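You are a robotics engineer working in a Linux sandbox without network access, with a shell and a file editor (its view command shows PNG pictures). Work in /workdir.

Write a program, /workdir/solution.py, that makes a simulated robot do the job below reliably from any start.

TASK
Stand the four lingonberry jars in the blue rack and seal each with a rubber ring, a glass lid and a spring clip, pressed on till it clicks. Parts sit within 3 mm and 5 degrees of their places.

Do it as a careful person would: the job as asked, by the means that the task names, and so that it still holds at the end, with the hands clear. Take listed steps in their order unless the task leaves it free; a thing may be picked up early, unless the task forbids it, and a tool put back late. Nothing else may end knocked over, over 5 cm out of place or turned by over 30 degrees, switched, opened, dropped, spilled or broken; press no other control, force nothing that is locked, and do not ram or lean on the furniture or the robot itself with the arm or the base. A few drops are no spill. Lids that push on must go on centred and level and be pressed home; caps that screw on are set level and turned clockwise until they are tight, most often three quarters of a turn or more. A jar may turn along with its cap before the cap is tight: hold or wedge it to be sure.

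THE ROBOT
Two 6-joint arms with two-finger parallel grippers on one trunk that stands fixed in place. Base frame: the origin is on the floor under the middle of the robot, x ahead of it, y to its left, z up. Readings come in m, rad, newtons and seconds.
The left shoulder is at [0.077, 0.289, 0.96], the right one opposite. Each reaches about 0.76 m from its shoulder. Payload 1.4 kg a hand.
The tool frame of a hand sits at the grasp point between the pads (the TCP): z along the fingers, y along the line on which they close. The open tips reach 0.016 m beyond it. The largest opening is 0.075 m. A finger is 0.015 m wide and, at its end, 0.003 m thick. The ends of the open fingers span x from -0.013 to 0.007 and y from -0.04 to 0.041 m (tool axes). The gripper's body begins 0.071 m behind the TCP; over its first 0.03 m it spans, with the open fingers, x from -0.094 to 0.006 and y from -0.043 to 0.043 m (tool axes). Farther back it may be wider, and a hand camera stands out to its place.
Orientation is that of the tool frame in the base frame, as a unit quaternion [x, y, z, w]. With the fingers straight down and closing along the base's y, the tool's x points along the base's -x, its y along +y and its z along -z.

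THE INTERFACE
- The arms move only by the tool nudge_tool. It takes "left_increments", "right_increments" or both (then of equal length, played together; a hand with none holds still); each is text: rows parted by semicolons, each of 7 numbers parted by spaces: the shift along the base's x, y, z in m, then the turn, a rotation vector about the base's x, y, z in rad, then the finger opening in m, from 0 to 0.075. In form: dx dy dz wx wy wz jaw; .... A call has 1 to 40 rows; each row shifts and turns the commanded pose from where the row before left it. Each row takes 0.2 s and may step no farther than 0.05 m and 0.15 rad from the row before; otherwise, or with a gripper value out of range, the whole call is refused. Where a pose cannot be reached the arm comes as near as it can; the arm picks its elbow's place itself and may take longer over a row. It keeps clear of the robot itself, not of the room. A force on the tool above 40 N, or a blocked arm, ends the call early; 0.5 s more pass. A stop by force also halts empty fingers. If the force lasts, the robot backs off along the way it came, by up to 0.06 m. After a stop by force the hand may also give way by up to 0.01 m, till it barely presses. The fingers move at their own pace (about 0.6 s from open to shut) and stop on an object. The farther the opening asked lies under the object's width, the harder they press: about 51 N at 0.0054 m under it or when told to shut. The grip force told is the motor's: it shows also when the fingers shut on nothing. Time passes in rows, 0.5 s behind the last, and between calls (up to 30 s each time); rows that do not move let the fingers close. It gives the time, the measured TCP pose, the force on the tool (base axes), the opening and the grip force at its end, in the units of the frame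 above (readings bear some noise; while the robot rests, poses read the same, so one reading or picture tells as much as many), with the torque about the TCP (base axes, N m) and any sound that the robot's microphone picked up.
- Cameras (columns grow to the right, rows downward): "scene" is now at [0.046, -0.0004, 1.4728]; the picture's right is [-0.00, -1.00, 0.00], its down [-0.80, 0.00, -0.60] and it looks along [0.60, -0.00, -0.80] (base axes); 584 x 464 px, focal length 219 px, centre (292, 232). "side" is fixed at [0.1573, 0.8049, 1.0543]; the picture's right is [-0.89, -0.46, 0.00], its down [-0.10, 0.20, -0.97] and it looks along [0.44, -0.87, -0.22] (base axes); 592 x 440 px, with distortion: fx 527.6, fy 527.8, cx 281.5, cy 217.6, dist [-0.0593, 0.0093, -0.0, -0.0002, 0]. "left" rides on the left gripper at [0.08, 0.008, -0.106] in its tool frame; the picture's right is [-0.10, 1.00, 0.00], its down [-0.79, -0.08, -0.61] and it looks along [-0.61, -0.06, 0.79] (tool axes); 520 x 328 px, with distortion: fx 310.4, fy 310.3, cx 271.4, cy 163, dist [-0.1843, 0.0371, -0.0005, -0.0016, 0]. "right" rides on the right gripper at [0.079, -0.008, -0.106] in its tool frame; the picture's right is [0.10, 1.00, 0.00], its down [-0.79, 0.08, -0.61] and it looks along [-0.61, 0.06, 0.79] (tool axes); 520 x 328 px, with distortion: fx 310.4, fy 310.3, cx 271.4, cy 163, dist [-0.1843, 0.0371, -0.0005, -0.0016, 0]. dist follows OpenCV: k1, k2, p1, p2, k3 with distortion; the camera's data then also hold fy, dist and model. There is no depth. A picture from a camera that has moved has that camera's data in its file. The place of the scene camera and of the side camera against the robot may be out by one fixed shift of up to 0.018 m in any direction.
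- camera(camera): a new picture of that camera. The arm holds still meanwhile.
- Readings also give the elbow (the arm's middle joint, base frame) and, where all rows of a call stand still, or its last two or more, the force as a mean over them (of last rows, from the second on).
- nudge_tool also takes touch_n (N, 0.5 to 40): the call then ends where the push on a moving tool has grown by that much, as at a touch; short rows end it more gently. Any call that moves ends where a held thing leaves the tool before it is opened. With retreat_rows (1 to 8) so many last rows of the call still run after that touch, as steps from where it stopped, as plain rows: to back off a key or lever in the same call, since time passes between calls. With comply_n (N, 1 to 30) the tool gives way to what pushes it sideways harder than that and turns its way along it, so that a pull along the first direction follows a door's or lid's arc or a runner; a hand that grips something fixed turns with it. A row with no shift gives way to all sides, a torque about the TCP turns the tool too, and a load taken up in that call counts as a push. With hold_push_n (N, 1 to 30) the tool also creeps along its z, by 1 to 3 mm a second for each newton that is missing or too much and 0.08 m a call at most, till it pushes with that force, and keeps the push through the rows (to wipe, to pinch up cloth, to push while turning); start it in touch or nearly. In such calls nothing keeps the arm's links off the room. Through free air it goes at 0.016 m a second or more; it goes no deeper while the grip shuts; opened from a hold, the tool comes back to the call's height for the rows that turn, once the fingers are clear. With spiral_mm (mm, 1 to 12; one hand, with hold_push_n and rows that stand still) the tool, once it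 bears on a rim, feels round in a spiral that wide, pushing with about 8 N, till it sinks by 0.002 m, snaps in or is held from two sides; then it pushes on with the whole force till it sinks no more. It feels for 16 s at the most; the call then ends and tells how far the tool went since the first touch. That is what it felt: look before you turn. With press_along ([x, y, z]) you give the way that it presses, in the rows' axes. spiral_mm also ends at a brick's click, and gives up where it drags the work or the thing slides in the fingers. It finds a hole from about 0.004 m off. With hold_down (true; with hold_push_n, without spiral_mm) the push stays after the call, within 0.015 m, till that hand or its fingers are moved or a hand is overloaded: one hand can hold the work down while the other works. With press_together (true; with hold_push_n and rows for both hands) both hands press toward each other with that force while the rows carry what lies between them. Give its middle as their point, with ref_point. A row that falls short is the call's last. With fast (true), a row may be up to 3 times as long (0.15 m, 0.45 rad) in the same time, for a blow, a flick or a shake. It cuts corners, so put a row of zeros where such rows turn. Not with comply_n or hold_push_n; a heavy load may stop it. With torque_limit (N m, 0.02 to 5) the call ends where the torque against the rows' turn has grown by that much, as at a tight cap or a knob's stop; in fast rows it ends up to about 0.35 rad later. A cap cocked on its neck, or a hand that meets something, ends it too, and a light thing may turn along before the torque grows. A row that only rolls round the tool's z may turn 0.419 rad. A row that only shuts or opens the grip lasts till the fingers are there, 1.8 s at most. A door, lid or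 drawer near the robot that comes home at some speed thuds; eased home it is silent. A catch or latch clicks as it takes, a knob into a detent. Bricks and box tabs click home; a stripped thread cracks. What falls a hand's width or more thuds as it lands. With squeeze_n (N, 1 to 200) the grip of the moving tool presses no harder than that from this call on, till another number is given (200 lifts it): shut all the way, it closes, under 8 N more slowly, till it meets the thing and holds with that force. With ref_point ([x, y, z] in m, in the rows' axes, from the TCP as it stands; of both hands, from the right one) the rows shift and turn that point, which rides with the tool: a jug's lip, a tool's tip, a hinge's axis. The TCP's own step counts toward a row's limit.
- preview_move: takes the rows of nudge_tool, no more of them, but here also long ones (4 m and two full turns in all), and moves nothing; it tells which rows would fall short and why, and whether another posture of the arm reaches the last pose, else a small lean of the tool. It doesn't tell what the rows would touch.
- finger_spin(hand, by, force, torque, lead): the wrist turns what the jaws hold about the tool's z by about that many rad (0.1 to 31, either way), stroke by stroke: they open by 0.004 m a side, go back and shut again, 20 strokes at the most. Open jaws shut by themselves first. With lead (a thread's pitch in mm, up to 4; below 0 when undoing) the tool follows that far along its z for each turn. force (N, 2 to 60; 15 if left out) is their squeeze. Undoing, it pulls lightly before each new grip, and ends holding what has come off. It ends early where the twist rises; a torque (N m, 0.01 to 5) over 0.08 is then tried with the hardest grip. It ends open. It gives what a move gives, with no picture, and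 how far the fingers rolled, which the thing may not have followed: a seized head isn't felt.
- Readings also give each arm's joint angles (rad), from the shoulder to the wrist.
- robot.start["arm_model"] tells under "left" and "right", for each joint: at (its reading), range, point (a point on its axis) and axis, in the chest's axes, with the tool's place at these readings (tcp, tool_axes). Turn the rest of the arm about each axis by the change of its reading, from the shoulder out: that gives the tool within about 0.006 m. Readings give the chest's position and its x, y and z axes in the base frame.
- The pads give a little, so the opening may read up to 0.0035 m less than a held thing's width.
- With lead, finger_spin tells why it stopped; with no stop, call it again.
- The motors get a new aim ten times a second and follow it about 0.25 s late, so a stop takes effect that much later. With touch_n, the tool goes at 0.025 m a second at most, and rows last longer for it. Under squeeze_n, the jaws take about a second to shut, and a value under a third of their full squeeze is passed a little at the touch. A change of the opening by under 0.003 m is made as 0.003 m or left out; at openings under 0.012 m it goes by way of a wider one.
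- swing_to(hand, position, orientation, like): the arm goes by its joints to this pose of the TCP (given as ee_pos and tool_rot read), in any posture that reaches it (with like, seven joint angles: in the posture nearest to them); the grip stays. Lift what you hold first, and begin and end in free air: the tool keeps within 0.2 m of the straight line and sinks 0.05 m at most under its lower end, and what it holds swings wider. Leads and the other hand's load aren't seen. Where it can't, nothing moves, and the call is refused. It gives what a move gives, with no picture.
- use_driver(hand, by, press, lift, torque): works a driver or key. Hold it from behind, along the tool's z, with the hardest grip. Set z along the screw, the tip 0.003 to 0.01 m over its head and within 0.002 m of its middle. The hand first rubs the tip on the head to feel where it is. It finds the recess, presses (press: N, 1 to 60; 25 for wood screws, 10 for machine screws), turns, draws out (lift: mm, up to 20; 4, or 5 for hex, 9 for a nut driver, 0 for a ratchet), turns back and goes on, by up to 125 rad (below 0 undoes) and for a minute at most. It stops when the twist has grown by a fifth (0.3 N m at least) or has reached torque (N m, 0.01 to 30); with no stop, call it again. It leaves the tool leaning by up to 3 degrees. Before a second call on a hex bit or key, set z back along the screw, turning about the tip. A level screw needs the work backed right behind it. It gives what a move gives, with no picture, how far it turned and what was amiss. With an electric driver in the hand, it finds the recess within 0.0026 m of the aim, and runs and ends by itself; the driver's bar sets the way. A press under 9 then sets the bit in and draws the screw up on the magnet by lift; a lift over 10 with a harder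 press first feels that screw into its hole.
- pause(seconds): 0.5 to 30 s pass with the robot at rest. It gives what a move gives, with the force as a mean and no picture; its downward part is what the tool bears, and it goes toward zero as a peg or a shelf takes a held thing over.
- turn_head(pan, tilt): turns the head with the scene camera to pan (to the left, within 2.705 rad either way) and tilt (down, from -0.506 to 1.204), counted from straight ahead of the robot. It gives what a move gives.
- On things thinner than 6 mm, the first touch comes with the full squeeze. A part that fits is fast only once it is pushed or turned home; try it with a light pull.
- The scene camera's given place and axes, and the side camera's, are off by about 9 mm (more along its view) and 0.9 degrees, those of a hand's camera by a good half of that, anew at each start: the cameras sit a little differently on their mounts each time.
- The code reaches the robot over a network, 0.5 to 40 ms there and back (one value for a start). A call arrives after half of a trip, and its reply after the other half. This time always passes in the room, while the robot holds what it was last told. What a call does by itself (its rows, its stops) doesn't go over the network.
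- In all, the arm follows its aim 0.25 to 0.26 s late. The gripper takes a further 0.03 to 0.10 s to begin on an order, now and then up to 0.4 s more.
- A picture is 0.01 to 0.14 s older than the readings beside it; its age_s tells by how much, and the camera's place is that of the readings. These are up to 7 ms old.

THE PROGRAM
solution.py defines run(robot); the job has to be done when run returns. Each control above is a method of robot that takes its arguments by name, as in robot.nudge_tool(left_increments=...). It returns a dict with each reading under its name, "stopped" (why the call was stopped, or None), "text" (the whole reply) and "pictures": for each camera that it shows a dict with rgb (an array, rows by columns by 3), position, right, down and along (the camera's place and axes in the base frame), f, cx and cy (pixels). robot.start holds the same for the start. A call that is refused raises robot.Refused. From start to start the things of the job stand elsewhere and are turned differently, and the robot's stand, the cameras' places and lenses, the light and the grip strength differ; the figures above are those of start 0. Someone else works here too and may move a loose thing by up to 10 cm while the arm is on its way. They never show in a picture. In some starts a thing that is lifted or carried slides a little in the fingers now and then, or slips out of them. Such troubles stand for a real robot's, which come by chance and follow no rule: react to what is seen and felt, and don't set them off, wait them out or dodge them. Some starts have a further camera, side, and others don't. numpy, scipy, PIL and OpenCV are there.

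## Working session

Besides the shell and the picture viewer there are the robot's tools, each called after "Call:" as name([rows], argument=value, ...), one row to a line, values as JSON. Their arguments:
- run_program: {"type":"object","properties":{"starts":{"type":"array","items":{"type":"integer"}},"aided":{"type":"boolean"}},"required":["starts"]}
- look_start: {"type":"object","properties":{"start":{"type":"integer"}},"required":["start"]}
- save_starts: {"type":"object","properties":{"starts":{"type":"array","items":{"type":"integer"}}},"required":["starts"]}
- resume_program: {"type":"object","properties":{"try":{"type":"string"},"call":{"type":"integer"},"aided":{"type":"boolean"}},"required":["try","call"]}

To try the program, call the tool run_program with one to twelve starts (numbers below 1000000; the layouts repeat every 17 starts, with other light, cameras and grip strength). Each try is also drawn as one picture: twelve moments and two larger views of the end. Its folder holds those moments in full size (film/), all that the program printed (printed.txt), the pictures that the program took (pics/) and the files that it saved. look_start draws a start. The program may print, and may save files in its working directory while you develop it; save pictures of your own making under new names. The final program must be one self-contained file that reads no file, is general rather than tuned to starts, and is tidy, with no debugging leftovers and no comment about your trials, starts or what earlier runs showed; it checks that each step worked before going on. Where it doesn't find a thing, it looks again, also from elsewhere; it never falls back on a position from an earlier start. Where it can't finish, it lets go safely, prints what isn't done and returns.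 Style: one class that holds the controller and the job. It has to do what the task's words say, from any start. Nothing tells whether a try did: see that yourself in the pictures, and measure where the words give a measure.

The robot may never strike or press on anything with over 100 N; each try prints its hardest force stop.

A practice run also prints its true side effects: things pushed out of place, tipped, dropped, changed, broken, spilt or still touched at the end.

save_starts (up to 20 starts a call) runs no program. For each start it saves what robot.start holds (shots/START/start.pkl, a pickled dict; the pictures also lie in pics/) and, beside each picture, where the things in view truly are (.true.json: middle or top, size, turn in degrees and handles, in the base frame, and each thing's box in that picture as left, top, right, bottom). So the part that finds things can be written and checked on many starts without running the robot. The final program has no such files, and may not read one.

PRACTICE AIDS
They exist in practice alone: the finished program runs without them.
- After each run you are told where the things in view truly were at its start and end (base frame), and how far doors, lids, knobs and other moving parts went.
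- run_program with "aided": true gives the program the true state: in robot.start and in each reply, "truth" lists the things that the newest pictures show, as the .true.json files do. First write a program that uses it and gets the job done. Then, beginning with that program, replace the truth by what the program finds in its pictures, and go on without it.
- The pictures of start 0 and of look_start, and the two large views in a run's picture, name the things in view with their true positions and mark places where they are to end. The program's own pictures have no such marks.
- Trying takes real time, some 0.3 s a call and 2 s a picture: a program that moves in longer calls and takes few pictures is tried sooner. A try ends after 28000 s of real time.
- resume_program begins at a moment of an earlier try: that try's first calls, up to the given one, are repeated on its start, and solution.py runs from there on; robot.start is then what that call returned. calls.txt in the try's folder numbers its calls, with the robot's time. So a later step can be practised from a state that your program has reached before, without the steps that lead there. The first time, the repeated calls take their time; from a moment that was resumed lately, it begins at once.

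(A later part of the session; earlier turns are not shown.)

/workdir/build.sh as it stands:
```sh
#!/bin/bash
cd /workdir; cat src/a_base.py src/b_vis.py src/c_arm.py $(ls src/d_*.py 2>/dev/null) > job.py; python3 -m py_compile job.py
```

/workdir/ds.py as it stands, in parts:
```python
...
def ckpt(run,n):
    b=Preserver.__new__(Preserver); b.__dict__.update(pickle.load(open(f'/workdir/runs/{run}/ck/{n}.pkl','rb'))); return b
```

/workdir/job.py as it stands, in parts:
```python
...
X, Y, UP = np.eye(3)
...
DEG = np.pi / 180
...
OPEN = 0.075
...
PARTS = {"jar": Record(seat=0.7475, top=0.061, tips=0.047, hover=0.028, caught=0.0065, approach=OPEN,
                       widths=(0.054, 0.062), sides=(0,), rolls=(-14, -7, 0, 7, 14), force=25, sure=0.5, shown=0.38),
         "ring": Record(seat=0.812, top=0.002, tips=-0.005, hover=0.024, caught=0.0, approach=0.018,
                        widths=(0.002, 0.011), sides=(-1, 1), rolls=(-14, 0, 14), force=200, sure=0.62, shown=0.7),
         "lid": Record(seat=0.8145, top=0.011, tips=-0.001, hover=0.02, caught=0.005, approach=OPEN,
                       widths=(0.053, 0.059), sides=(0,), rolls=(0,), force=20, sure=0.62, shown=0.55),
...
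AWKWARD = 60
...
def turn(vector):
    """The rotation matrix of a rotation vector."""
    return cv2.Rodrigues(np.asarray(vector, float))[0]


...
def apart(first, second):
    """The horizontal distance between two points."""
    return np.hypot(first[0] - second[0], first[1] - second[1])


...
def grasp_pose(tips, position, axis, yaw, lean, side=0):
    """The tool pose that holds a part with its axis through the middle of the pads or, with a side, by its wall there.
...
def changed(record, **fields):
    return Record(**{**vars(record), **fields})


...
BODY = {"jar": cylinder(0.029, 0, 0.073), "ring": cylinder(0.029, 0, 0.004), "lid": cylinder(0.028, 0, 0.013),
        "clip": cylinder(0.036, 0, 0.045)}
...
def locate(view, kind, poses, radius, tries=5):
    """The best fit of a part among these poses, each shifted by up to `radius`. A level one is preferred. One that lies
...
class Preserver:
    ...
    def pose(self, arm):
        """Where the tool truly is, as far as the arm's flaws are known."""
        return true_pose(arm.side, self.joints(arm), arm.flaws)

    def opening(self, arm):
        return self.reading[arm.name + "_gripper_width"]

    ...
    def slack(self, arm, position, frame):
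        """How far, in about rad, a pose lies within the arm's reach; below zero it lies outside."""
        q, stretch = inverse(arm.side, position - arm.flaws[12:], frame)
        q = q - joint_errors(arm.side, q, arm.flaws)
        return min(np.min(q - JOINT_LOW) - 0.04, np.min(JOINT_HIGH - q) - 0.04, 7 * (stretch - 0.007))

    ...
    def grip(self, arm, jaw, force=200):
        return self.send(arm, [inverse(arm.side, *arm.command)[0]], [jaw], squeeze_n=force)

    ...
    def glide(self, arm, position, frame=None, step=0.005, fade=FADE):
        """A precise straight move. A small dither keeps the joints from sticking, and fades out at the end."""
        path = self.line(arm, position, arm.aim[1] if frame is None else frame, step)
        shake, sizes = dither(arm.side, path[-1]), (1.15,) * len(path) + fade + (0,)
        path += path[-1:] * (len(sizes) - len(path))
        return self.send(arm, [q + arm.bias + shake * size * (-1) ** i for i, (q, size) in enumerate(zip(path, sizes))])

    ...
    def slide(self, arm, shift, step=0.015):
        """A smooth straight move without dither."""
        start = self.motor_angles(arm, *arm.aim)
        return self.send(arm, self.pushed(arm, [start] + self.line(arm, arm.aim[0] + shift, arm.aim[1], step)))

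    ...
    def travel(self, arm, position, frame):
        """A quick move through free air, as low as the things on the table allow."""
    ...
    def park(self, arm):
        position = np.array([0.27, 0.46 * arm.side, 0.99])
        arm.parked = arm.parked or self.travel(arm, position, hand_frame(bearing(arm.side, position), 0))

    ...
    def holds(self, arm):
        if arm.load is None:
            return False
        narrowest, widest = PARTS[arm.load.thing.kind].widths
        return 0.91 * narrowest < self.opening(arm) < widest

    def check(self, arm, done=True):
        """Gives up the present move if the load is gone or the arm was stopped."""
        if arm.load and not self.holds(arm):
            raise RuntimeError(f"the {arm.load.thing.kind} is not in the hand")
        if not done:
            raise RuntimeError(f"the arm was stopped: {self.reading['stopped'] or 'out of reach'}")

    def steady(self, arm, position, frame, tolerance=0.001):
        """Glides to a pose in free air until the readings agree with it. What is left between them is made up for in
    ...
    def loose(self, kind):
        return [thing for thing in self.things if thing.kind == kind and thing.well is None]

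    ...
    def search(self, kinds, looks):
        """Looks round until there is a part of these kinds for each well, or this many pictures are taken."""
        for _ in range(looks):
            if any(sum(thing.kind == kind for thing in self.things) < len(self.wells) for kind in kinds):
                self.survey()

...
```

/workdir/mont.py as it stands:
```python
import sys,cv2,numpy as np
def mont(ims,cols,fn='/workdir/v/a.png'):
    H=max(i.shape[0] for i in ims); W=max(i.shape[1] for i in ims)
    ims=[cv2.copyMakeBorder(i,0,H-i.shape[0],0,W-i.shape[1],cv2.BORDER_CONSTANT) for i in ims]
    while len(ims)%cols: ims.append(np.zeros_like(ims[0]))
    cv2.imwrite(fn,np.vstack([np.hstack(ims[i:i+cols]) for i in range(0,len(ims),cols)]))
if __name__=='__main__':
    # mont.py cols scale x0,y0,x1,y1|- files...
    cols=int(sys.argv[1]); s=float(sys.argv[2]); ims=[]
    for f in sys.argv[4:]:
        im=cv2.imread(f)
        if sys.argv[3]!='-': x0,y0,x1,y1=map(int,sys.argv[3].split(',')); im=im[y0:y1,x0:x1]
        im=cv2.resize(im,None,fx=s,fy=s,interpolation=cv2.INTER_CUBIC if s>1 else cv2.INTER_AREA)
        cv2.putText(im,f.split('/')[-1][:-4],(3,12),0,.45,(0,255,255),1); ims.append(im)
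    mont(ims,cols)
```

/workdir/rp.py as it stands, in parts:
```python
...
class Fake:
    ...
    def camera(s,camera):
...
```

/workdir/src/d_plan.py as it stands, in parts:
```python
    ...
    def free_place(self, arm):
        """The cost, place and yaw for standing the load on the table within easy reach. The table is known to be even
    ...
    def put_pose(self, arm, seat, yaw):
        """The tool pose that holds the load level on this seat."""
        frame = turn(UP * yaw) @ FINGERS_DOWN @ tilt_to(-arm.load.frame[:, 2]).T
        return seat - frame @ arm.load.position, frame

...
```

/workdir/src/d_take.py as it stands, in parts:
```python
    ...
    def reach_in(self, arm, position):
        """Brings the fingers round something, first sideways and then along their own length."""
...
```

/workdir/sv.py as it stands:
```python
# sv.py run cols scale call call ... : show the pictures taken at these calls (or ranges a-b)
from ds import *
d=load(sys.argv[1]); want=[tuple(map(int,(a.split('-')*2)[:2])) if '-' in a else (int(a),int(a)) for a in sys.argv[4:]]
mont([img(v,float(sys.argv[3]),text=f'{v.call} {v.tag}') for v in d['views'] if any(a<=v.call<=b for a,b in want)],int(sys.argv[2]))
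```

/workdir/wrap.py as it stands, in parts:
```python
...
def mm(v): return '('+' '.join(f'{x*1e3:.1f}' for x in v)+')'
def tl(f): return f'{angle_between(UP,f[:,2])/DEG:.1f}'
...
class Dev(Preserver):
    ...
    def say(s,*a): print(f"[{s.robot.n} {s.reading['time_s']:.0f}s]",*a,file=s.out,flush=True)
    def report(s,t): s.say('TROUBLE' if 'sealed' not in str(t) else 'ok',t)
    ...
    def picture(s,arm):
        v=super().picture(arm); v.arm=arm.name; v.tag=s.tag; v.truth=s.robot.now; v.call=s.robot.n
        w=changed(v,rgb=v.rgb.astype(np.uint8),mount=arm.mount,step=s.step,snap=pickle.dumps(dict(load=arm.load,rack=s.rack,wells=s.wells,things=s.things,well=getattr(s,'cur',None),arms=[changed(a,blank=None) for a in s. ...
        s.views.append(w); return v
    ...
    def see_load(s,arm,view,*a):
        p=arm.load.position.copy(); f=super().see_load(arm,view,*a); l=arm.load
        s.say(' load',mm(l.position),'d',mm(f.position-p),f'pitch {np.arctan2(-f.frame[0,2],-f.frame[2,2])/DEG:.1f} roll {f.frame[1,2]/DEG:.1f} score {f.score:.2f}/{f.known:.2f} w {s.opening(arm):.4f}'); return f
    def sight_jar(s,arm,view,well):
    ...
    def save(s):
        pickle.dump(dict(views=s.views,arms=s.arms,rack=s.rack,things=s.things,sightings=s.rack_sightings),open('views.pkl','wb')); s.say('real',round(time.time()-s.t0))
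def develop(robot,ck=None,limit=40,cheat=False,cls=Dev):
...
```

Call:
resume_program(try="082_start1013", call=652, aided=true)

```text
start 1013: the program ran to its end; ended at 1306 s after 208 calls; force stops 0; side effects: none; picture: runs/083_start1013/film.png
truly, at the start (base frame, m): preserving rack middle [0.501, -0.092, 0.759], turned -90.0 degrees; lingonberry jar middle [0.6, 0.308, 0.786], turned 125.0 degrees; rubber ring middle [0.561, 0.094, 0.767], turned -92.0 degrees; glass lid middle [0.583, 0.22, 0.756], turned -175.0 degrees; lingonberry jar middle [0.632, -0.501, 0.776], turned 30.0 degrees; rubber ring middle [0.56, -0.3, 0.767], turned -90.0 degrees; glass lid middle [0.525, -0.515, 0.756], turned -146.0 degrees; lingonberry jar middle [0.392, 0.331, 0.786], turned -118.0 degrees; rubber ring middle [0.391, 0.099, 0.767], turned -92.0 degrees; glass lid middle [0.484, 0.31, 0.756], turned 165.0 degrees; lingonberry jar middle [0.391, -0.613, 0.768], turned 9.0 degrees; rubber ring middle [0.39, -0.3, 0.767], turned -90.0 degrees; glass lid middle [0.667, -0.332, 0.746], turned -102.0 degrees; spring clip middle [0.483, 0.096, 0.772], turned -92.0 degrees; spring clip middle [0.541, -0.395, 0.772], turned 105.0 degrees; spring clip middle [0.462, 0.203, 0.772], turned -26.0 degrees
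truly, at the end (base frame, m): preserving rack middle [0.501, -0.092, 0.759], turned -90.0 degrees; lingonberry jar middle [0.551, -0.042, 0.784], turned 90.0 degrees; rubber ring middle [0.452, -0.04, 0.813], turned -120.0 degrees; glass lid middle [0.569, 0.233, 0.756], turned -176.0 degrees; lingonberry jar middle [0.551, -0.142, 0.784], turned 67.0 degrees; rubber ring middle [0.551, -0.042, 0.813], turned -48.0 degrees; glass lid middle [0.524, -0.516, 0.756], turned -147.0 degrees; lingonberry jar middle [0.452, -0.041, 0.784], turned -165.0 degrees; rubber ring middle [0.55, -0.142, 0.813], turned -111.0 degrees; glass lid middle [0.475, 0.299, 0.756], turned -173.0 degrees; lingonberry jar middle [0.451, -0.141, 0.784], turned 175.0 degrees; rubber ring middle [0.451, -0.141, 0.813], turned -62.0 degrees; glass lid middle [0.667, -0.332, 0.746], turned -102.0 degrees; spring clip middle [0.454, 0.117, 0.772], turned -93.0 degrees; spring clip middle [0.541, -0.396, 0.772], turned 105.0 degrees; spring clip middle [0.426, 0.239, 0.772], turned -33.0 degrees
```

```bash
cd /workdir && grep -v "in err\|again" runs/083_start1013/out.txt | cut -c1-170
```

```text
[652 994s] === step 13 lid known 4 plan 1.3s left [0.486 0.313 0.763] tilt 0.3 cost 0.3 lean 10 yaw -43 side 0
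[656 1004s]  seen [0.4713 0.3096 0.7494] tilt 0.1 score 0.89 ([0.472, 0.304, 0.756], 180)
[660 1008s]  seen [0.4716 0.3097 0.7492] tilt 0.1 score 0.89 ([0.472, 0.304, 0.756], 180)
[668 1020s]  load (2.7 -0.1 18.2) d (-1.3 -0.1 1.6) pitch 9.5 roll -0.8 score 0.86/0.76 w 0.0551
[668 1020s]  TURN cost 13.3 held 10 lean 50 before [([0.472, 0.304, 0.804], 180)]
[673 1029s]    start [([0.408, 0.046, 0.78], 141)]
[675 1030s]    lag (3.2 -5.9 6.4) 0.0554 7.0 [([0.406, 0.056, 0.787], 140)]
[677 1032s]    lag (6.1 -7.0 9.1) 0.0554 7.5 [([0.404, 0.073, 0.789], 138)]
[679 1034s]    lag (7.1 -5.9 8.8) 0.0554 6.6 [([0.4, 0.093, 0.787], 138)]
[681 1035s]    lag (11.7 -5.9 8.9) 0.0554 7.2 [([0.401, 0.112, 0.786], 137)]
[686 1041s]  load (2.1 0.3 18.9) d (-1.8 0.6 1.1) pitch 12.5 roll -0.1 score 0.78/0.21 w 0.0551
[686 1041s]    after [([0.389, 0.118, 0.825], 173)]
[695 1056s]  SET DOWN lid [0.474 0.307 0.747] tilt 0.3 lean 13 calls 9
[695 1056s] === step 14 lid known 4 plan 1.4s left [0.474 0.307 0.747] tilt 0.3 cost 1.6 lean 30 yaw 46 side 0
[699 1064s]  seen [0.47   0.3039 0.7492] tilt 0.2 score 0.85 ([0.472, 0.304, 0.756], 180)
[709 1078s]  load (6.2 -0.1 21.3) d (-1.2 -0.1 3.3) pitch 24.0 roll -0.6 score 0.81/0.41 w 0.0551
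[709 1078s]  TURN cost 6.6 held 24 lean -35 before [([0.472, 0.304, 0.803], 180)]
[714 1089s]    start [([0.41, 0.154, 0.777], 121)]
[716 1091s]    lag (3.1 0.9 2.9) 0.0554 7.4 [([0.408, 0.138, 0.779], 121)]
[718 1092s]    lag (5.7 2.8 6.5) 0.0554 7.3 [([0.406, 0.122, 0.781], 120)]
[720 1094s]    lag (6.6 2.5 8.9) 0.0554 7.3 [([0.402, 0.104, 0.781], 120)]
[722 1096s]    lag (4.3 5.2 7.0) 0.0554 6.1 [([0.394, 0.088, 0.777], 120)]
[727 1102s]  load (6.8 0.3 20.8) d (1.1 0.3 -0.6) pitch 24.5 roll -1.3 score 0.70/0.34 w 0.0551
[727 1102s]    after [([0.389, 0.085, 0.824], 174)]
[737 1120s]  SET DOWN lid [0.474 0.307 0.747] tilt 0.4 lean 25 calls 10
[737 1120s] === step 15 lid known 4 plan 1.4s left [0.474 0.307 0.747] tilt 0.4 cost 1.4 lean 0 yaw 91 side 0
[741 1129s]  seen [0.4737 0.3027 0.7498] tilt 0.1 score 0.87 ([0.472, 0.303, 0.756], 180)
[748 1140s]  load (0.3 0.2 19.5) d (-2.6 0.2 2.9) pitch -1.8 roll 0.9 score 0.80/0.72 w 0.0554
[748 1140s]  TURN cost 8.1 held -2 lean 45 before [([0.473, 0.303, 0.801], 180)]
[755 1156s]    start [([0.586, 0.04, 0.775], 133)]
[757 1157s]    lag (0.5 -2.2 0.8) 0.0554 5.6 [([0.577, 0.053, 0.776], 133)]
[759 1159s]    lag (0.1 -2.2 1.1) 0.0554 6.2 [([0.57, 0.07, 0.774], 135)]
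[761 1160s]    lag (1.4 -5.9 2.7) 0.0554 5.6 [([0.563, 0.084, 0.775], 136)]
[763 1162s]    lag (4.7 -3.4 5.3) 0.0554 4.9 [([0.56, 0.104, 0.776], 136)]
[768 1167s]  load (5.1 -0.0 24.4) d (2.3 -0.3 5.4) pitch 3.6 roll 0.2 score 0.86/0.26 w 0.0548
[768 1167s]    after [([0.558, 0.11, 0.818], 163)]
[778 1184s]  SET DOWN lid [0.475 0.301 0.75 ] tilt 0.1 lean 4 calls 10
[778 1184s] === step 16 lid known 4 plan 1.3s left [0.583 0.225 0.751] tilt 0.7 cost 0.7 lean 20 yaw 37 side 0
[782 1192s]  NOT SEEN [0.5829 0.2251 0.7514] tilt 0.7 score 0.69 ([0.558, 0.244, 0.756], 180)
[786 1196s]  seen [0.5562 0.2474 0.75  ] tilt 0.0 score 0.95 ([0.558, 0.244, 0.756], 180)
[790 1202s]  seen [0.5583 0.2455 0.7492] tilt 0.2 score 0.84 ([0.558, 0.244, 0.756], 180)
[797 1213s]  load (5.4 -0.5 19.0) d (-0.0 -0.5 1.1) pitch 19.2 roll -0.7 score 0.84/0.56 w 0.0551
[797 1213s]  TURN cost 13.9 held 19 lean -20 before [([0.558, 0.244, 0.802], 180)]
[803 1224s]    start [([0.378, 0.047, 0.779], 140)]
[805 1226s]    lag (1.3 -2.3 3.0) 0.0554 7.4 [([0.384, 0.062, 0.782], 140)]
[807 1228s]    lag (2.4 -7.0 8.0) 0.0554 6.9 [([0.391, 0.075, 0.786], 139)]
[809 1229s]    lag (4.1 -11.3 12.3) 0.0554 7.8 [([0.397, 0.088, 0.789], 137)]
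[811 1231s]    lag (7.6 -11.3 17.2) 0.0554 7.1 [([0.406, 0.106, 0.793], 136)]
[816 1236s]  load (5.4 -0.5 19.0) d (0.2 0.2 -0.2) pitch 19.6 roll -0.8 score 0.68/0.70 w 0.0551
[816 1236s]    after [([0.4, 0.118, 0.827], 179)]
[822 1248s]  SET DOWN lid [0.562 0.246 0.761] tilt 0.8 lean 19 calls 6
[822 1248s] === step 17 lid known 4 plan 1.4s left [0.562 0.246 0.761] tilt 0.8 cost 2.5 lean -10 yaw 99 side 0
[826 1257s]  seen [0.5708 0.2398 0.7499] tilt 0.0 score 0.93 ([0.569, 0.24, 0.756], 180)
[833 1268s]  load (0.9 -0.2 18.3) d (-0.2 -0.2 1.3) pitch -12.9 roll 0.7 score 0.84/0.62 w 0.0551
[833 1268s]  TURN cost 5.5 held -13 lean 40 before [([0.57, 0.241, 0.803], 180)]
[838 1280s]    start [([0.586, 0.037, 0.776], 127)]
[840 1281s]    lag (-5.2 0.5 -4.1) 0.0554 6.9 [([0.573, 0.055, 0.773], 128)]
[842 1283s]    lag (-2.5 -0.9 -1.3) 0.0554 5.8 [([0.568, 0.07, 0.774], 128)]
[844 1284s]    lag (1.7 -1.5 0.9) 0.0554 5.9 [([0.565, 0.087, 0.775], 126)]
[846 1286s]    lag (2.2 -2.8 3.3) 0.0554 5.2 [([0.558, 0.102, 0.776], 126)]
[851 1291s]  load (0.7 -0.2 21.4) d (-3.9 -0.1 3.4) pitch -13.1 roll 0.9 score 0.90/0.22 w 0.0548
[851 1291s]    after [([0.557, 0.107, 0.822], 148)]
[860 1306s]  SET DOWN lid [0.573 0.238 0.751] tilt 0.6 lean 13 calls 9
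[860 1306s] === step 18 lid known 4 plan 1.4s left [0.573 0.238 0.751] tilt 0.6 cost 1.7 lean 15 yaw -37 side 0
[860 1306s] LIMIT
[860 1306s] stacks [2, 2, 2, 2]
[860 1306s] real 406
```

```bash
cd /workdir && cp old/src_v3/* src/ && ./build.sh && md5sum job.py && cat > t83.py <<'E'
from ds import *
b=ckpt('080_start1013',492)
for a in b.arms: a.flaws=np.zeros(15)
def frames():
    for az,el,roll in product(np.arange(0,360,15),np.arange(-45,46,15),np.arange(0,360,15)):
        yield (az,el,roll),turn(UP*az*DEG)@turn(Y*(90-el)*DEG)@turn(UP*roll*DEG)
FR=list(frames())
A,B=b.arms
for hA in (-15,0,10,25,40):
  for hB in (10,25):
    res=[]
    for P in [np.array(p) for p in product((.36,.44),(0,),(.92,1.0))]:
        pa,fa=grasp_pose(-.001,-UP*.0065,UP,0,hA*DEG)
        for k,F in FR:
            sa=b.slack(A,P+F@pa,F@fa)
            if sa<.1: continue
            for yb in (90,-90):
                pb,fb=grasp_pose(-.001,-UP*.0065,UP,yb*DEG,hB*DEG); G=F@turn(X*np.pi)
                sb=min(b.slack(B,P+G@pb,G@fb),b.slack(B,P+G@(pb+UP*.06),G@fb))
                if sb>0: res.append((round(min(sa,sb),2),tuple(P),k,yb,(F@fa)[:,2].round(2),(G@fb)[:,2].round(2)))
    res.sort(key=lambda r:-r[0]); print(hA,hB,len(res),res[0] if res else None)
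E
time python3 t83.py 2>&1 | sed 's/np.float64//g; s/np.int64//g'
```

```text
440437b3242d929e0b60ced0844941aa  job.py
-15 10 86 ((0.36), ((0.36), (0.0), (1.0)), ((90), (-15), (165)), -90, array([ 0.07, -1.  ,  0.01]), array([ 0.17,  0.96, -0.21]))
-15 25 129 ((0.44), ((0.36), (0.0), (1.0)), ((105), (-15), (195)), -90, array([ 0.19, -0.98,  0.01]), array([ 0.18,  0.92, -0.34]))
0 10 31 ((0.27), ((0.36), (0.0), (1.0)), ((90), (0), (180)), -90, array([-0., -1., -0.]), array([0.17, 0.98, 0.  ]))
0 25 64 ((0.34), ((0.44), (0.0), (1.0)), ((105), (0), (255)), -90, array([ 0.26, -0.97, -0.  ]), array([-0.13,  0.9 , -0.41]))
10 10 12 ((0.11), ((0.44), (0.0), (1.0)), ((75), (0), (330)), 90, array([-0.17, -0.97, -0.15]), array([0.4 , 0.91, 0.09]))
10 25 24 ((0.29), ((0.44), (0.0), (1.0)), ((105), (0), (255)), -90, array([ 0.42, -0.91,  0.04]), array([-0.13,  0.9 , -0.41]))
25 10 23 ((0.3), ((0.44), (0.0), (1.0)), ((75), (0), (0)), 90, array([-0.23, -0.88, -0.42]), array([0.42, 0.91, 0.  ]))
25 25 16 ((0.23), ((0.44), (0.0), (1.0)), ((75), (0), (0)), 90, array([-0.23, -0.88, -0.42]), array([0.64, 0.77, 0.  ]))
40 10 77 ((0.36), ((0.44), (0.0), (0.92)), ((75), (-15), (0)), 90, array([-0.23, -0.88, -0.42]), array([ 0.41,  0.87, -0.25]))
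40 25 44 ((0.36), ((0.44), (0.0), (0.92)), ((75), (-15), (0)), 90, array([-0.23, -0.88, -0.42]), array([ 0.63,  0.74, -0.23]))
real	0m46.137s
user	0m45.486s
sys	0m0.145s
```

```bash
cd /workdir && cat > solution.py <<'E'
import sys; sys.path.insert(0,'/workdir')
from wrap import *
def run(robot):
    b=Dev(robot); A,B=b.arms
    try:
        for a in b.arms: b.park(a)
        for hA,hB,P,(az,el,roll),yb in [(25,10,(.44,0,1.0),(75,0,0),90),(0,25,(.44,0,1.),(105,0,255),-90)]:
            P=np.array(P); F=turn(UP*az*DEG)@turn(Y*(90-el)*DEG)@turn(UP*roll*DEG); G=F@turn(X*np.pi)
            pa,fa=grasp_pose(-.001,-UP*.0065,UP,0,hA*DEG); pb,fb=grasp_pose(-.001,-UP*.0065,UP,yb*DEG,hB*DEG)
            A.jaw=.055
            b.say(b.travel(A,P+F@pa,F@fa)); b.steady(A,P+F@pa,F@fa,.002); b.say(mm(b.pose(A)[0]-A.aim[0]))
            b.say(b.travel(B,P+G@(pb+UP*.06),G@fb)); b.say(mm(b.pose(B)[0]-B.aim[0]))
            for d in (.06,.03,0):
                b.say(d,b.glide(B,P+G@(pb+UP*d),G@fb),mm(b.pose(B)[0]-P-G@(pb+UP*d)),mm(b.pose(A)[0]-A.aim[0])); b.picture(B)
            robot.camera(camera='scene')
            b.slide(B,G[:,2]*.06); b.park(B); b.park(A)
    except Exception: b.say(traceback.format_exc())
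    b.save()
E
```

```text
(no output)
```

Call:
run_program(starts=[0], aided=true)

```text
start 0: the program ran to its end; ended at 75 s after 39 calls; force stops 0; side effects: none; picture: runs/084_start0/film.png
truly, at the start (base frame, m): preserving rack middle [0.513, -0.068, 0.759], turned -87.0 degrees; lingonberry jar middle [0.678, 0.33, 0.768], turned 80.0 degrees; rubber ring middle [0.56, 0.13, 0.767], turned -90.0 degrees; glass lid middle [0.64, 0.208, 0.746], turned -118.0 degrees; lingonberry jar middle [0.636, -0.449, 0.776], turned 135.0 degrees; rubber ring middle [0.551, -0.249, 0.767], turned -87.0 degrees; glass lid middle [0.578, -0.322, 0.756], turned 74.0 degrees; lingonberry jar middle [0.392, 0.347, 0.786], turned -90.0 degrees; rubber ring middle [0.39, 0.13, 0.767], turned -90.0 degrees; glass lid middle [0.475, 0.33, 0.756], turned -90.0 degrees; lingonberry jar middle [0.393, -0.459, 0.786], turned -87.0 degrees; rubber ring middle [0.381, -0.259, 0.767], turned -87.0 degrees; glass lid middle [0.478, -0.454, 0.756], turned -87.0 degrees; spring clip middle [0.468, 0.217, 0.772], turned 122.0 degrees; spring clip middle [0.472, -0.251, 0.772], turned -62.0 degrees; spring clip middle [0.359, 0.205, 0.77], turned -115.0 degrees
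truly, at the end (base frame, m): preserving rack middle [0.513, -0.068, 0.759], turned -87.0 degrees; lingonberry jar middle [0.678, 0.33, 0.768], turned 80.0 degrees; rubber ring middle [0.56, 0.13, 0.767], turned -90.0 degrees; glass lid middle [0.64, 0.208, 0.746], turned -118.0 degrees; lingonberry jar middle [0.636, -0.449, 0.776], turned 135.0 degrees; rubber ring middle [0.551, -0.249, 0.767], turned -87.0 degrees; glass lid middle [0.578, -0.322, 0.756], turned 74.0 degrees; lingonberry jar middle [0.392, 0.347, 0.786], turned -90.0 degrees; rubber ring middle [0.39, 0.13, 0.767], turned -90.0 degrees; glass lid middle [0.475, 0.33, 0.756], turned -90.0 degrees; lingonberry jar middle [0.393, -0.459, 0.786], turned -87.0 degrees; rubber ring middle [0.381, -0.259, 0.767], turned -87.0 degrees; glass lid middle [0.478, -0.454, 0.756], turned -87.0 degrees; spring clip middle [0.468, 0.217, 0.772], turned 122.0 degrees; spring clip middle [0.472, -0.251, 0.772], turned -62.0 degrees; spring clip middle [0.359, 0.205, 0.77], turned -115.0 degrees
```

```bash
cd /workdir && cut -c1-260 runs/084_start0/out.txt; ls runs/084_start0/pics; python3 - <<'E'
import cv2,glob,numpy as np
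F=sorted(glob.glob('/workdir/runs/084_start0/pics/*.png'))
F=[f for f in F if not f.split('/')[-1].startswith('000')]
I=[cv2.resize(cv2.imread(f),(390,260),interpolation=cv2.INTER_AREA) for f in F]
I+=[I[0]*0]*(-len(I)%4)
cv2.imwrite('/workdir/v/a.png',np.vstack([np.hstack(I[i:i+4]) for i in range(0,len(I),4)]))
E
```

```text
[6 11s] True
[9 16s] (-0.6 0.6 1.6)
[11 22s] True
[11 22s] (4.4 -4.0 3.5)
[13 25s] 0.06 True (-0.1 -1.4 -1.7) (-0.4 0.7 1.9)
[15 29s] 0.03 True (0.0 -0.5 -2.2) (-0.3 0.8 1.9)
[17 32s] 0 True (0.4 -0.6 -1.1) (-0.3 0.7 1.9)
[23 48s] True
[25 51s] (-0.5 0.4 0.7)
[27 55s] True
[27 55s] (-1.0 -2.0 2.5)
[29 58s] 0.06 True (0.6 -0.2 -1.7) (-0.6 0.4 0.9)
[31 62s] 0.03 True (0.1 -1.2 -2.6) (-0.5 0.4 0.9)
[33 65s] 0 True (-0.8 0.3 -2.2) (-0.6 0.4 1.0)
[37 75s] real 65
000_left.json
000_left.png
000_right.json
000_right.png
000_scene.json
000_scene.png
000_side.json
000_side.png
018_right.json
018_right.png
021_right.json
021_right.png
023_right.json
023_right.png
024_scene.json
024_scene.png
039_right.json
039_right.png
042_right.json
042_right.png
044_right.json
044_right.png
045_scene.json
045_scene.png
```

View /workdir/v/a.png

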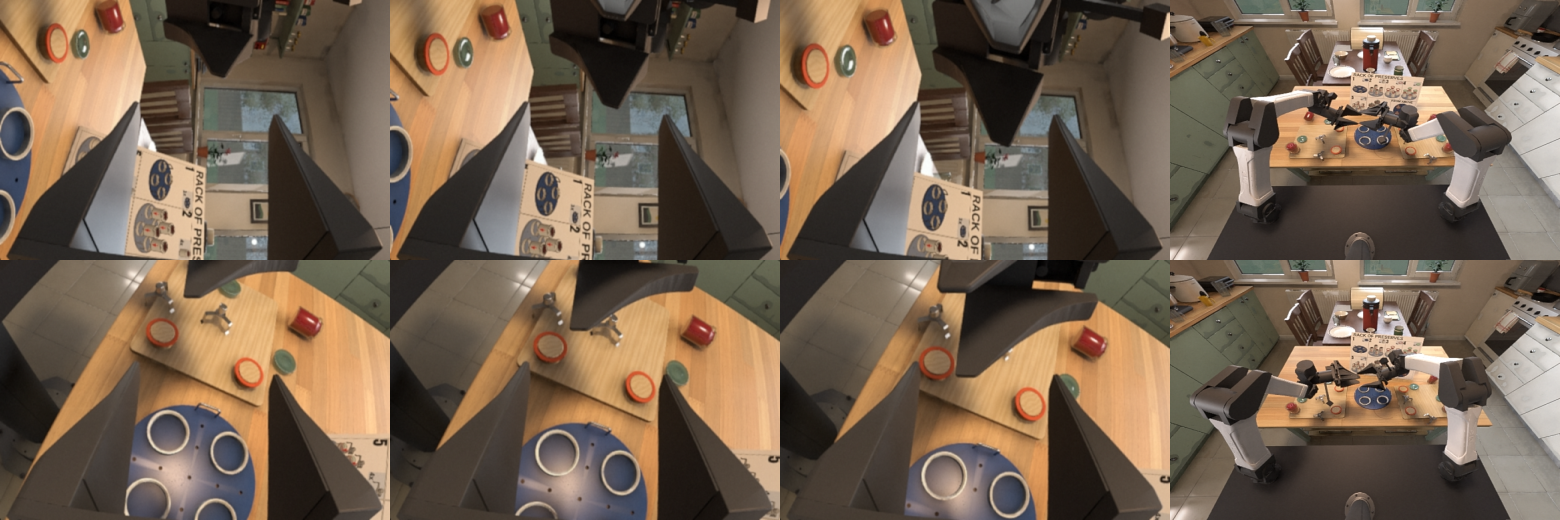

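```bash
cd /workdir && grep -h "lid doesn't go down" runs/0[5-8]*/out.txt runs/0[7-8]*/printed.txt | wc -l; grep -l "lid doesn't go down" runs/0[5-8]*/out.txt runs/0[7-8]*/printed.txt; python3 - <<'E'
import re,glob,numpy as np
Z=[]
for f in glob.glob('runs/0[6-8]*/out.txt'):
    if '082' in f[:9] or '083' in f[:9]: continue
    kind=None; first=True
    for l in open(f):
        m=re.search(r'=== step \d+ (\w+)',l)
        if m: kind=m[1]; first=True
        m=re.search(r'lower (\w+) load off seat \((\S+) (\S+) (\S+)\)',l)
        if m and kind=='lid': Z.append((float(m[4]),m[1]=='True',first)); first=False
Z=np.array(Z); print(len(Z),np.histogram(Z[:,0],np.arange(-6,14))) ; print('first tries',Z[:,2].sum(),'refused',(Z[:,1]==0).sum())
E
```

```text
29
runs/053_start38/out.txt
runs/063_start23/out.txt
runs/082_start1013/out.txt
runs/072_start216/printed.txt
runs/081_start2005/printed.txt
247 (array([ 0,  1,  0,  0,  3, 36, 86, 66, 11,  4,  5, 11, 15,  8,  1,  0,  0,
        0,  0]), array([-6, -5, -4, -3, -2, -1,  0,  1,  2,  3,  4,  5,  6,  7,  8,  9, 10,
       11, 12, 13]))
first tries 215.0 refused 33
```

```bash
cd /workdir && cat >> src/d_plan.py <<'E'

    def meeting(self, arm, other):
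        """The best way to pass a lid to the other hand, which takes it from the far side with its fingers crosswise.
        Gives the pose of the hand that holds it, the lid's pose with that side up, and the other hand's grasp on it."""
        held, held_frame = self.put_pose(arm, np.zeros(3), 0)
        grasps = [grasp_pose(PARTS["lid"].tips, np.zeros(3), UP, yaw * DEG, lean * DEG)
                  for yaw, lean in product((-90, 90), (10, 25))]
        options = [(-np.inf, None, None, None)]
        for x, way, slope, roll in product((0.36, 0.44), range(60, 121, 15), (90, 105), range(0, 360, 15)):
            place = np.array([x, 0, 1.0])
            frame = turn(UP * way * DEG * arm.side) @ turn(Y * slope * DEG) @ turn(UP * roll * DEG)
            shown, back = (place + frame @ held, frame @ held_frame), frame * (1, -1, -1)
            ease, place = self.slack(arm, *shown), place + frame[:, 2] * BODY["lid"][:, 2].max()
            for grasp, hand in grasps if ease > 0 else ():
                slack = min(self.slack(other, place + back @ (grasp + UP * off), back @ hand) for off in (0, 0.06))
                options.append((min(ease, slack), shown, (place, back), (grasp, hand)))
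        return max(options, key=lambda option: option[0])
E
cat >> src/d_take.py <<'E'

    def turn_over(self, arm):
        """Passes a lid that is upside down to the other hand, which sets it on the table the right way up."""
        other, lid = self.arms[arm.side > 0], arm.load.thing
        ease, shown, (place, frame), (grasp, hand) = self.meeting(arm, other)
        load = Record(thing=lid, position=-grasp @ hand, frame=hand.T)
        cost, spot, yaw = self.free_place(changed(other, load=load))
        if ease < 0.05 or cost > AWKWARD:
            raise RuntimeError("there is no good way to turn the lid over")
        self.check(arm, self.travel(arm, *shown))
        self.steady(arm, *shown, 0.002)
        other.jaw = OPEN
        self.check(other, self.travel(other, place + frame @ (grasp + UP * 0.06), frame @ hand))
        self.steady(other, place + frame @ (grasp + UP * 0.045), frame @ hand, 0.002)
        view = self.picture(other)
        view = changed(view, origin=(view.origin - place) @ frame + UP, axes=frame.T @ view.axes)
        found = locate(view, "lid", [(UP * (1 + rise), np.eye(3)) for rise in (-0.01, 0, 0.01)], 0.025)
        self.note(found, view)
        if found.score < PARTS["lid"].shown:
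            raise RuntimeError("the other hand doesn't see the lid")
        self.reach_in(other, place + frame @ (grasp + found.position - UP))
        self.grip(other, 0, PARTS["lid"].force)
        load.grasp = self.put_pose(changed(other, load=load), spot, yaw)
        other.load = load
        if not self.holds(other):
            raise RuntimeError("the other hand has missed the lid")
        arm.load, lid.position, lid.frame = None, spot, np.eye(3)
        self.grip(arm, OPEN)
        self.slide(arm, frame[:, 2] * -0.05)
        self.park(arm)
        self.set_down(other, *load.grasp)

    def note(self, *_):
        pass
E
./build.sh
cat > flip.py <<'E'
"""test subclass: turns the first lids over instead of putting them, and then those that a well refuses"""
from wrap import *
class Flip(Dev):
    force=0; leans=[]
    def lid(s,arm): return [(t['centre'],t['tilt']) for t in s.robot.now if 'lid' in t['name'] and apart(t['centre'],s.pose(arm)[0])<.05]
    def note(s,f,view): s.say('   other sees',mm(f.position-UP),'tilt',tl(f.frame),f'score {f.score:.2f}')
    def meeting(s,a,o):
        t=time.process_time(); r=super().meeting(a,o); s.say(f'   meeting ease {r[0]:.2f} {time.process_time()-t:.1f}s'); return r
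    def turn_over(s,arm):
        s.tag='flip'; s.say(' TURN',arm.name,'pitch',round(np.arctan2(-arm.load.frame[0,2],-arm.load.frame[2,2])/DEG),'before',s.lid(arm))
        super().turn_over(arm)
    def set_down(s,arm,*a):
        s.say('   width',s.opening(arm)); super().set_down(arm,*a)
    def put(s,arm,well):
        if arm.load.thing.kind!='lid': return super().put(arm,well)
        if s.force: s.force-=1; return s.turn_over(arm)
        try: return super().put(arm,well)
        except RuntimeError as e:
            if "go down" not in str(e): raise
            s.report(e); s.turn_over(arm)
E
cat > rf.sh <<'E'
#!/bin/bash
# rf.sh run call limit force : resume with the Flip subclass
cat > solution.py <<X
import os; os.environ['OMP_NUM_THREADS']=os.environ['OPENBLAS_NUM_THREADS']='1'
import sys; sys.path.insert(0,'/workdir')
from flip import *
Flip.force=$4
def run(robot): develop(robot,'/workdir/runs/$1/ck/$2.pkl',$3,cls=Flip)
X
E
./rf.sh 080_start1013 492 14 4; cat > t83.py <<'E'
from ds import *
b=ckpt('080_start1013',492)
for A,B in (b.arms,b.arms[::-1]):
  row=[]
  for h in range(-30,51,5):
    p,f=grasp_pose(-.001,np.zeros(3),UP,0,h*DEG); A.load=Record(thing=b.loose('lid')[0],position=-p@f,frame=f.T)
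    t=time.time(); r=b.meeting(A,B); row.append(f'{h}:{r[0]:.2f}')
  print(*row,time.time()-t)
E
python3 t83.py
```

```text
-30:0.50 -25:0.50 -20:0.46 -15:0.45 -10:0.31 -5:0.34 0:0.34 5:0.34 10:0.30 15:0.22 20:0.24 25:0.32 30:0.31 35:0.27 40:0.33 45:0.33 50:0.42 0.15416955947875977
-30:0.50 -25:0.50 -20:0.46 -15:0.42 -10:0.30 -5:0.31 0:0.31 5:0.31 10:0.30 15:0.23 20:0.28 25:0.32 30:0.31 35:0.28 40:0.36 45:0.37 50:0.46 0.15988564491271973
```

Call:
resume_program(try="080_start1013", call=492, aided=true)

```text
start 1013: the program ran to its end; ended at 953 s after 114 calls; force stops 0; side effects: none; picture: runs/085_start1013/film.png
truly, at the start (base frame, m): preserving rack middle [0.501, -0.092, 0.759], turned -90.0 degrees; lingonberry jar middle [0.6, 0.308, 0.786], turned 125.0 degrees; rubber ring middle [0.561, 0.094, 0.767], turned -92.0 degrees; glass lid middle [0.583, 0.22, 0.756], turned -175.0 degrees; lingonberry jar middle [0.632, -0.501, 0.776], turned 30.0 degrees; rubber ring middle [0.56, -0.3, 0.767], turned -90.0 degrees; glass lid middle [0.525, -0.515, 0.756], turned -146.0 degrees; lingonberry jar middle [0.392, 0.331, 0.786], turned -118.0 degrees; rubber ring middle [0.391, 0.099, 0.767], turned -92.0 degrees; glass lid middle [0.484, 0.31, 0.756], turned 165.0 degrees; lingonberry jar middle [0.391, -0.613, 0.768], turned 9.0 degrees; rubber ring middle [0.39, -0.3, 0.767], turned -90.0 degrees; glass lid middle [0.667, -0.332, 0.746], turned -102.0 degrees; spring clip middle [0.483, 0.096, 0.772], turned -92.0 degrees; spring clip middle [0.541, -0.395, 0.772], turned 105.0 degrees; spring clip middle [0.462, 0.203, 0.772], turned -26.0 degrees
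truly, at the end (base frame, m): preserving rack middle [0.501, -0.092, 0.759], turned -90.0 degrees; lingonberry jar middle [0.551, -0.042, 0.784], turned 90.0 degrees; rubber ring middle [0.452, -0.041, 0.813], turned -120.0 degrees; glass lid middle [0.587, 0.222, 0.756], turned -173.0 degrees; lingonberry jar middle [0.551, -0.142, 0.784], turned 67.0 degrees; rubber ring middle [0.551, -0.042, 0.813], turned -48.0 degrees; glass lid middle [0.522, -0.516, 0.756], turned -147.0 degrees; lingonberry jar middle [0.452, -0.041, 0.784], turned -165.0 degrees; rubber ring middle [0.55, -0.142, 0.813], turned -111.0 degrees; glass lid middle [0.402, -0.621, 0.746], turned 59.0 degrees; lingonberry jar middle [0.451, -0.141, 0.784], turned 175.0 degrees; rubber ring middle [0.451, -0.141, 0.813], turned -62.0 degrees; glass lid middle [0.393, 0.331, 0.756], turned 180.0 degrees; spring clip middle [0.486, 0.097, 0.772], turned -91.0 degrees; spring clip middle [0.541, -0.396, 0.772], turned 105.0 degrees; spring clip middle [0.465, 0.204, 0.772], turned -25.0 degrees
```

```bash
cd /workdir && grep -v "again" runs/085_start1013/out.txt | cut -c1-170; python3 sv.py 085_start1013 5 0.52 500-700
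```

```text
[492 752s] === step 11 lid known 4 plan 1.1s left [0.478 0.316 0.749] tilt 4.3 cost 1.9 lean 35 yaw -13 side 0
[496 759s]  seen [0.4792 0.3168 0.7498] tilt 0.1 score 0.60 ([0.484, 0.311, 0.756], 0)
[502 769s]  in err (-2.9 -0.3 -0.9)
[506 773s]  load (4.3 0.0 21.6) d (-0.1 0.0 4.8) pitch 33.7 roll -0.3 score 0.62/0.12 w 0.0554
[506 773s]  TURN left pitch 34 before [([0.487, 0.312, 0.808], 0)]
[506 773s]    meeting ease 0.27 0.2s
[506 773s]  free place (np.float64(0.0), array([ 0.4061, -0.6202,  0.75  ]), np.float64(-0.7465376452012299)) 4 0.0s
[514 789s]    other sees (1.7 0.2 -4.6) tilt 4.5 score 0.77
[516 795s]  in err (0.6 0.6 1.0)
[520 803s]    width 0.0554
[530 823s]  SET DOWN lid [ 0.408 -0.621  0.747] tilt 0.3 lean 10 calls 10
[530 823s] === step 12 lid known 4 plan 1.2s right [ 0.53  -0.518  0.74 ] tilt 1.0 cost 0.4 lean 20 yaw -25 side 0
[534 829s]  seen [ 0.5274 -0.5135  0.7501] tilt 0.1 score 0.83 ([0.524, -0.516, 0.756], 0)
[539 840s]  in err (0.7 -1.0 3.0)
[543 844s]  load (8.1 -0.6 20.6) d (0.8 -0.6 1.8) pitch 20.2 roll 1.5 score 0.85/0.38 w 0.0525
[543 844s]  TURN right pitch 20 before [([0.522, -0.516, 0.757], 0)]
[543 844s]    meeting ease 0.28 0.1s
[543 844s]  free place (np.float64(0.0), array([0.3905, 0.3338, 0.75  ]), np.float64(0.1018474003637611)) 4 0.0s
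[544 846s]   ! right ['stopped in row 1 (right hand): the held thing left the tool; the commanded pose is now the measured one']
[544 846s] TROUBLE the lid is not in the hand
[547 849s] === step 13 lid known 4 plan 1.3s right [ 0.665 -0.33   0.74 ] tilt 3.8 cost 2.9 lean 35 yaw -18 side 0
[551 856s]  seen [ 0.6721 -0.3284  0.7398] tilt 0.3 score 0.77 ([0.667, -0.332, 0.746], 0)
[556 867s]  in err (1.8 1.1 2.6)
[560 872s]  load (16.1 0.3 26.6) d (6.1 0.3 9.4) pitch 34.2 roll -0.5 score 0.78/0.27 w 0.0545
[560 872s]  TURN right pitch 34 before [([0.665, -0.329, 0.779], 1)]
[560 872s]    meeting ease 0.27 0.2s
[560 872s]  free place (np.float64(0.0), array([0.3905, 0.3338, 0.75  ]), np.float64(0.1018474003637611)) 4 0.0s
[570 892s]    other sees (1.7 2.4 -8.4) tilt 1.8 score 0.83
[572 898s]  in err (-0.1 -0.4 -0.3)
[576 906s]    width 0.0551
[585 921s]  SET DOWN lid [0.392 0.333 0.749] tilt 0.2 lean 10 calls 9
[585 921s] === step 14 lid known 4 plan 1.3s left [0.58  0.224 0.741] tilt 2.9 cost 0.4 lean 20 yaw -8 side 0
[589 928s]  seen [0.5829 0.2248 0.7493] tilt 0.1 score 0.70 ([0.585, 0.223, 0.756], 0)
[593 936s]  in err (-0.6 -0.1 1.1)
[597 940s]  load (5.2 0.3 19.6) d (0.2 0.3 2.0) pitch 20.3 roll -0.8 score 0.78/0.39 w 0.0554
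[597 940s]  TURN left pitch 20 before [([0.585, 0.223, 0.804], 0)]
[597 940s]    meeting ease 0.25 0.2s
[597 940s]  free place (inf, None, 0.0) 4 0.0s
[597 940s] TROUBLE there is no good way to turn the lid over
[597 940s]    width 0.0554
[606 953s]  SET DOWN lid [0.588 0.224 0.748] tilt 0.7 lean 20 calls 9
[606 953s] === step 15 lid known 4 plan 1.1s left [0.588 0.224 0.748] tilt 0.7 cost 2.5 lean 35 yaw -53 side 0
[606 953s] LIMIT
[606 953s] stacks [2, 2, 2, 2]
[606 953s] real 242
```

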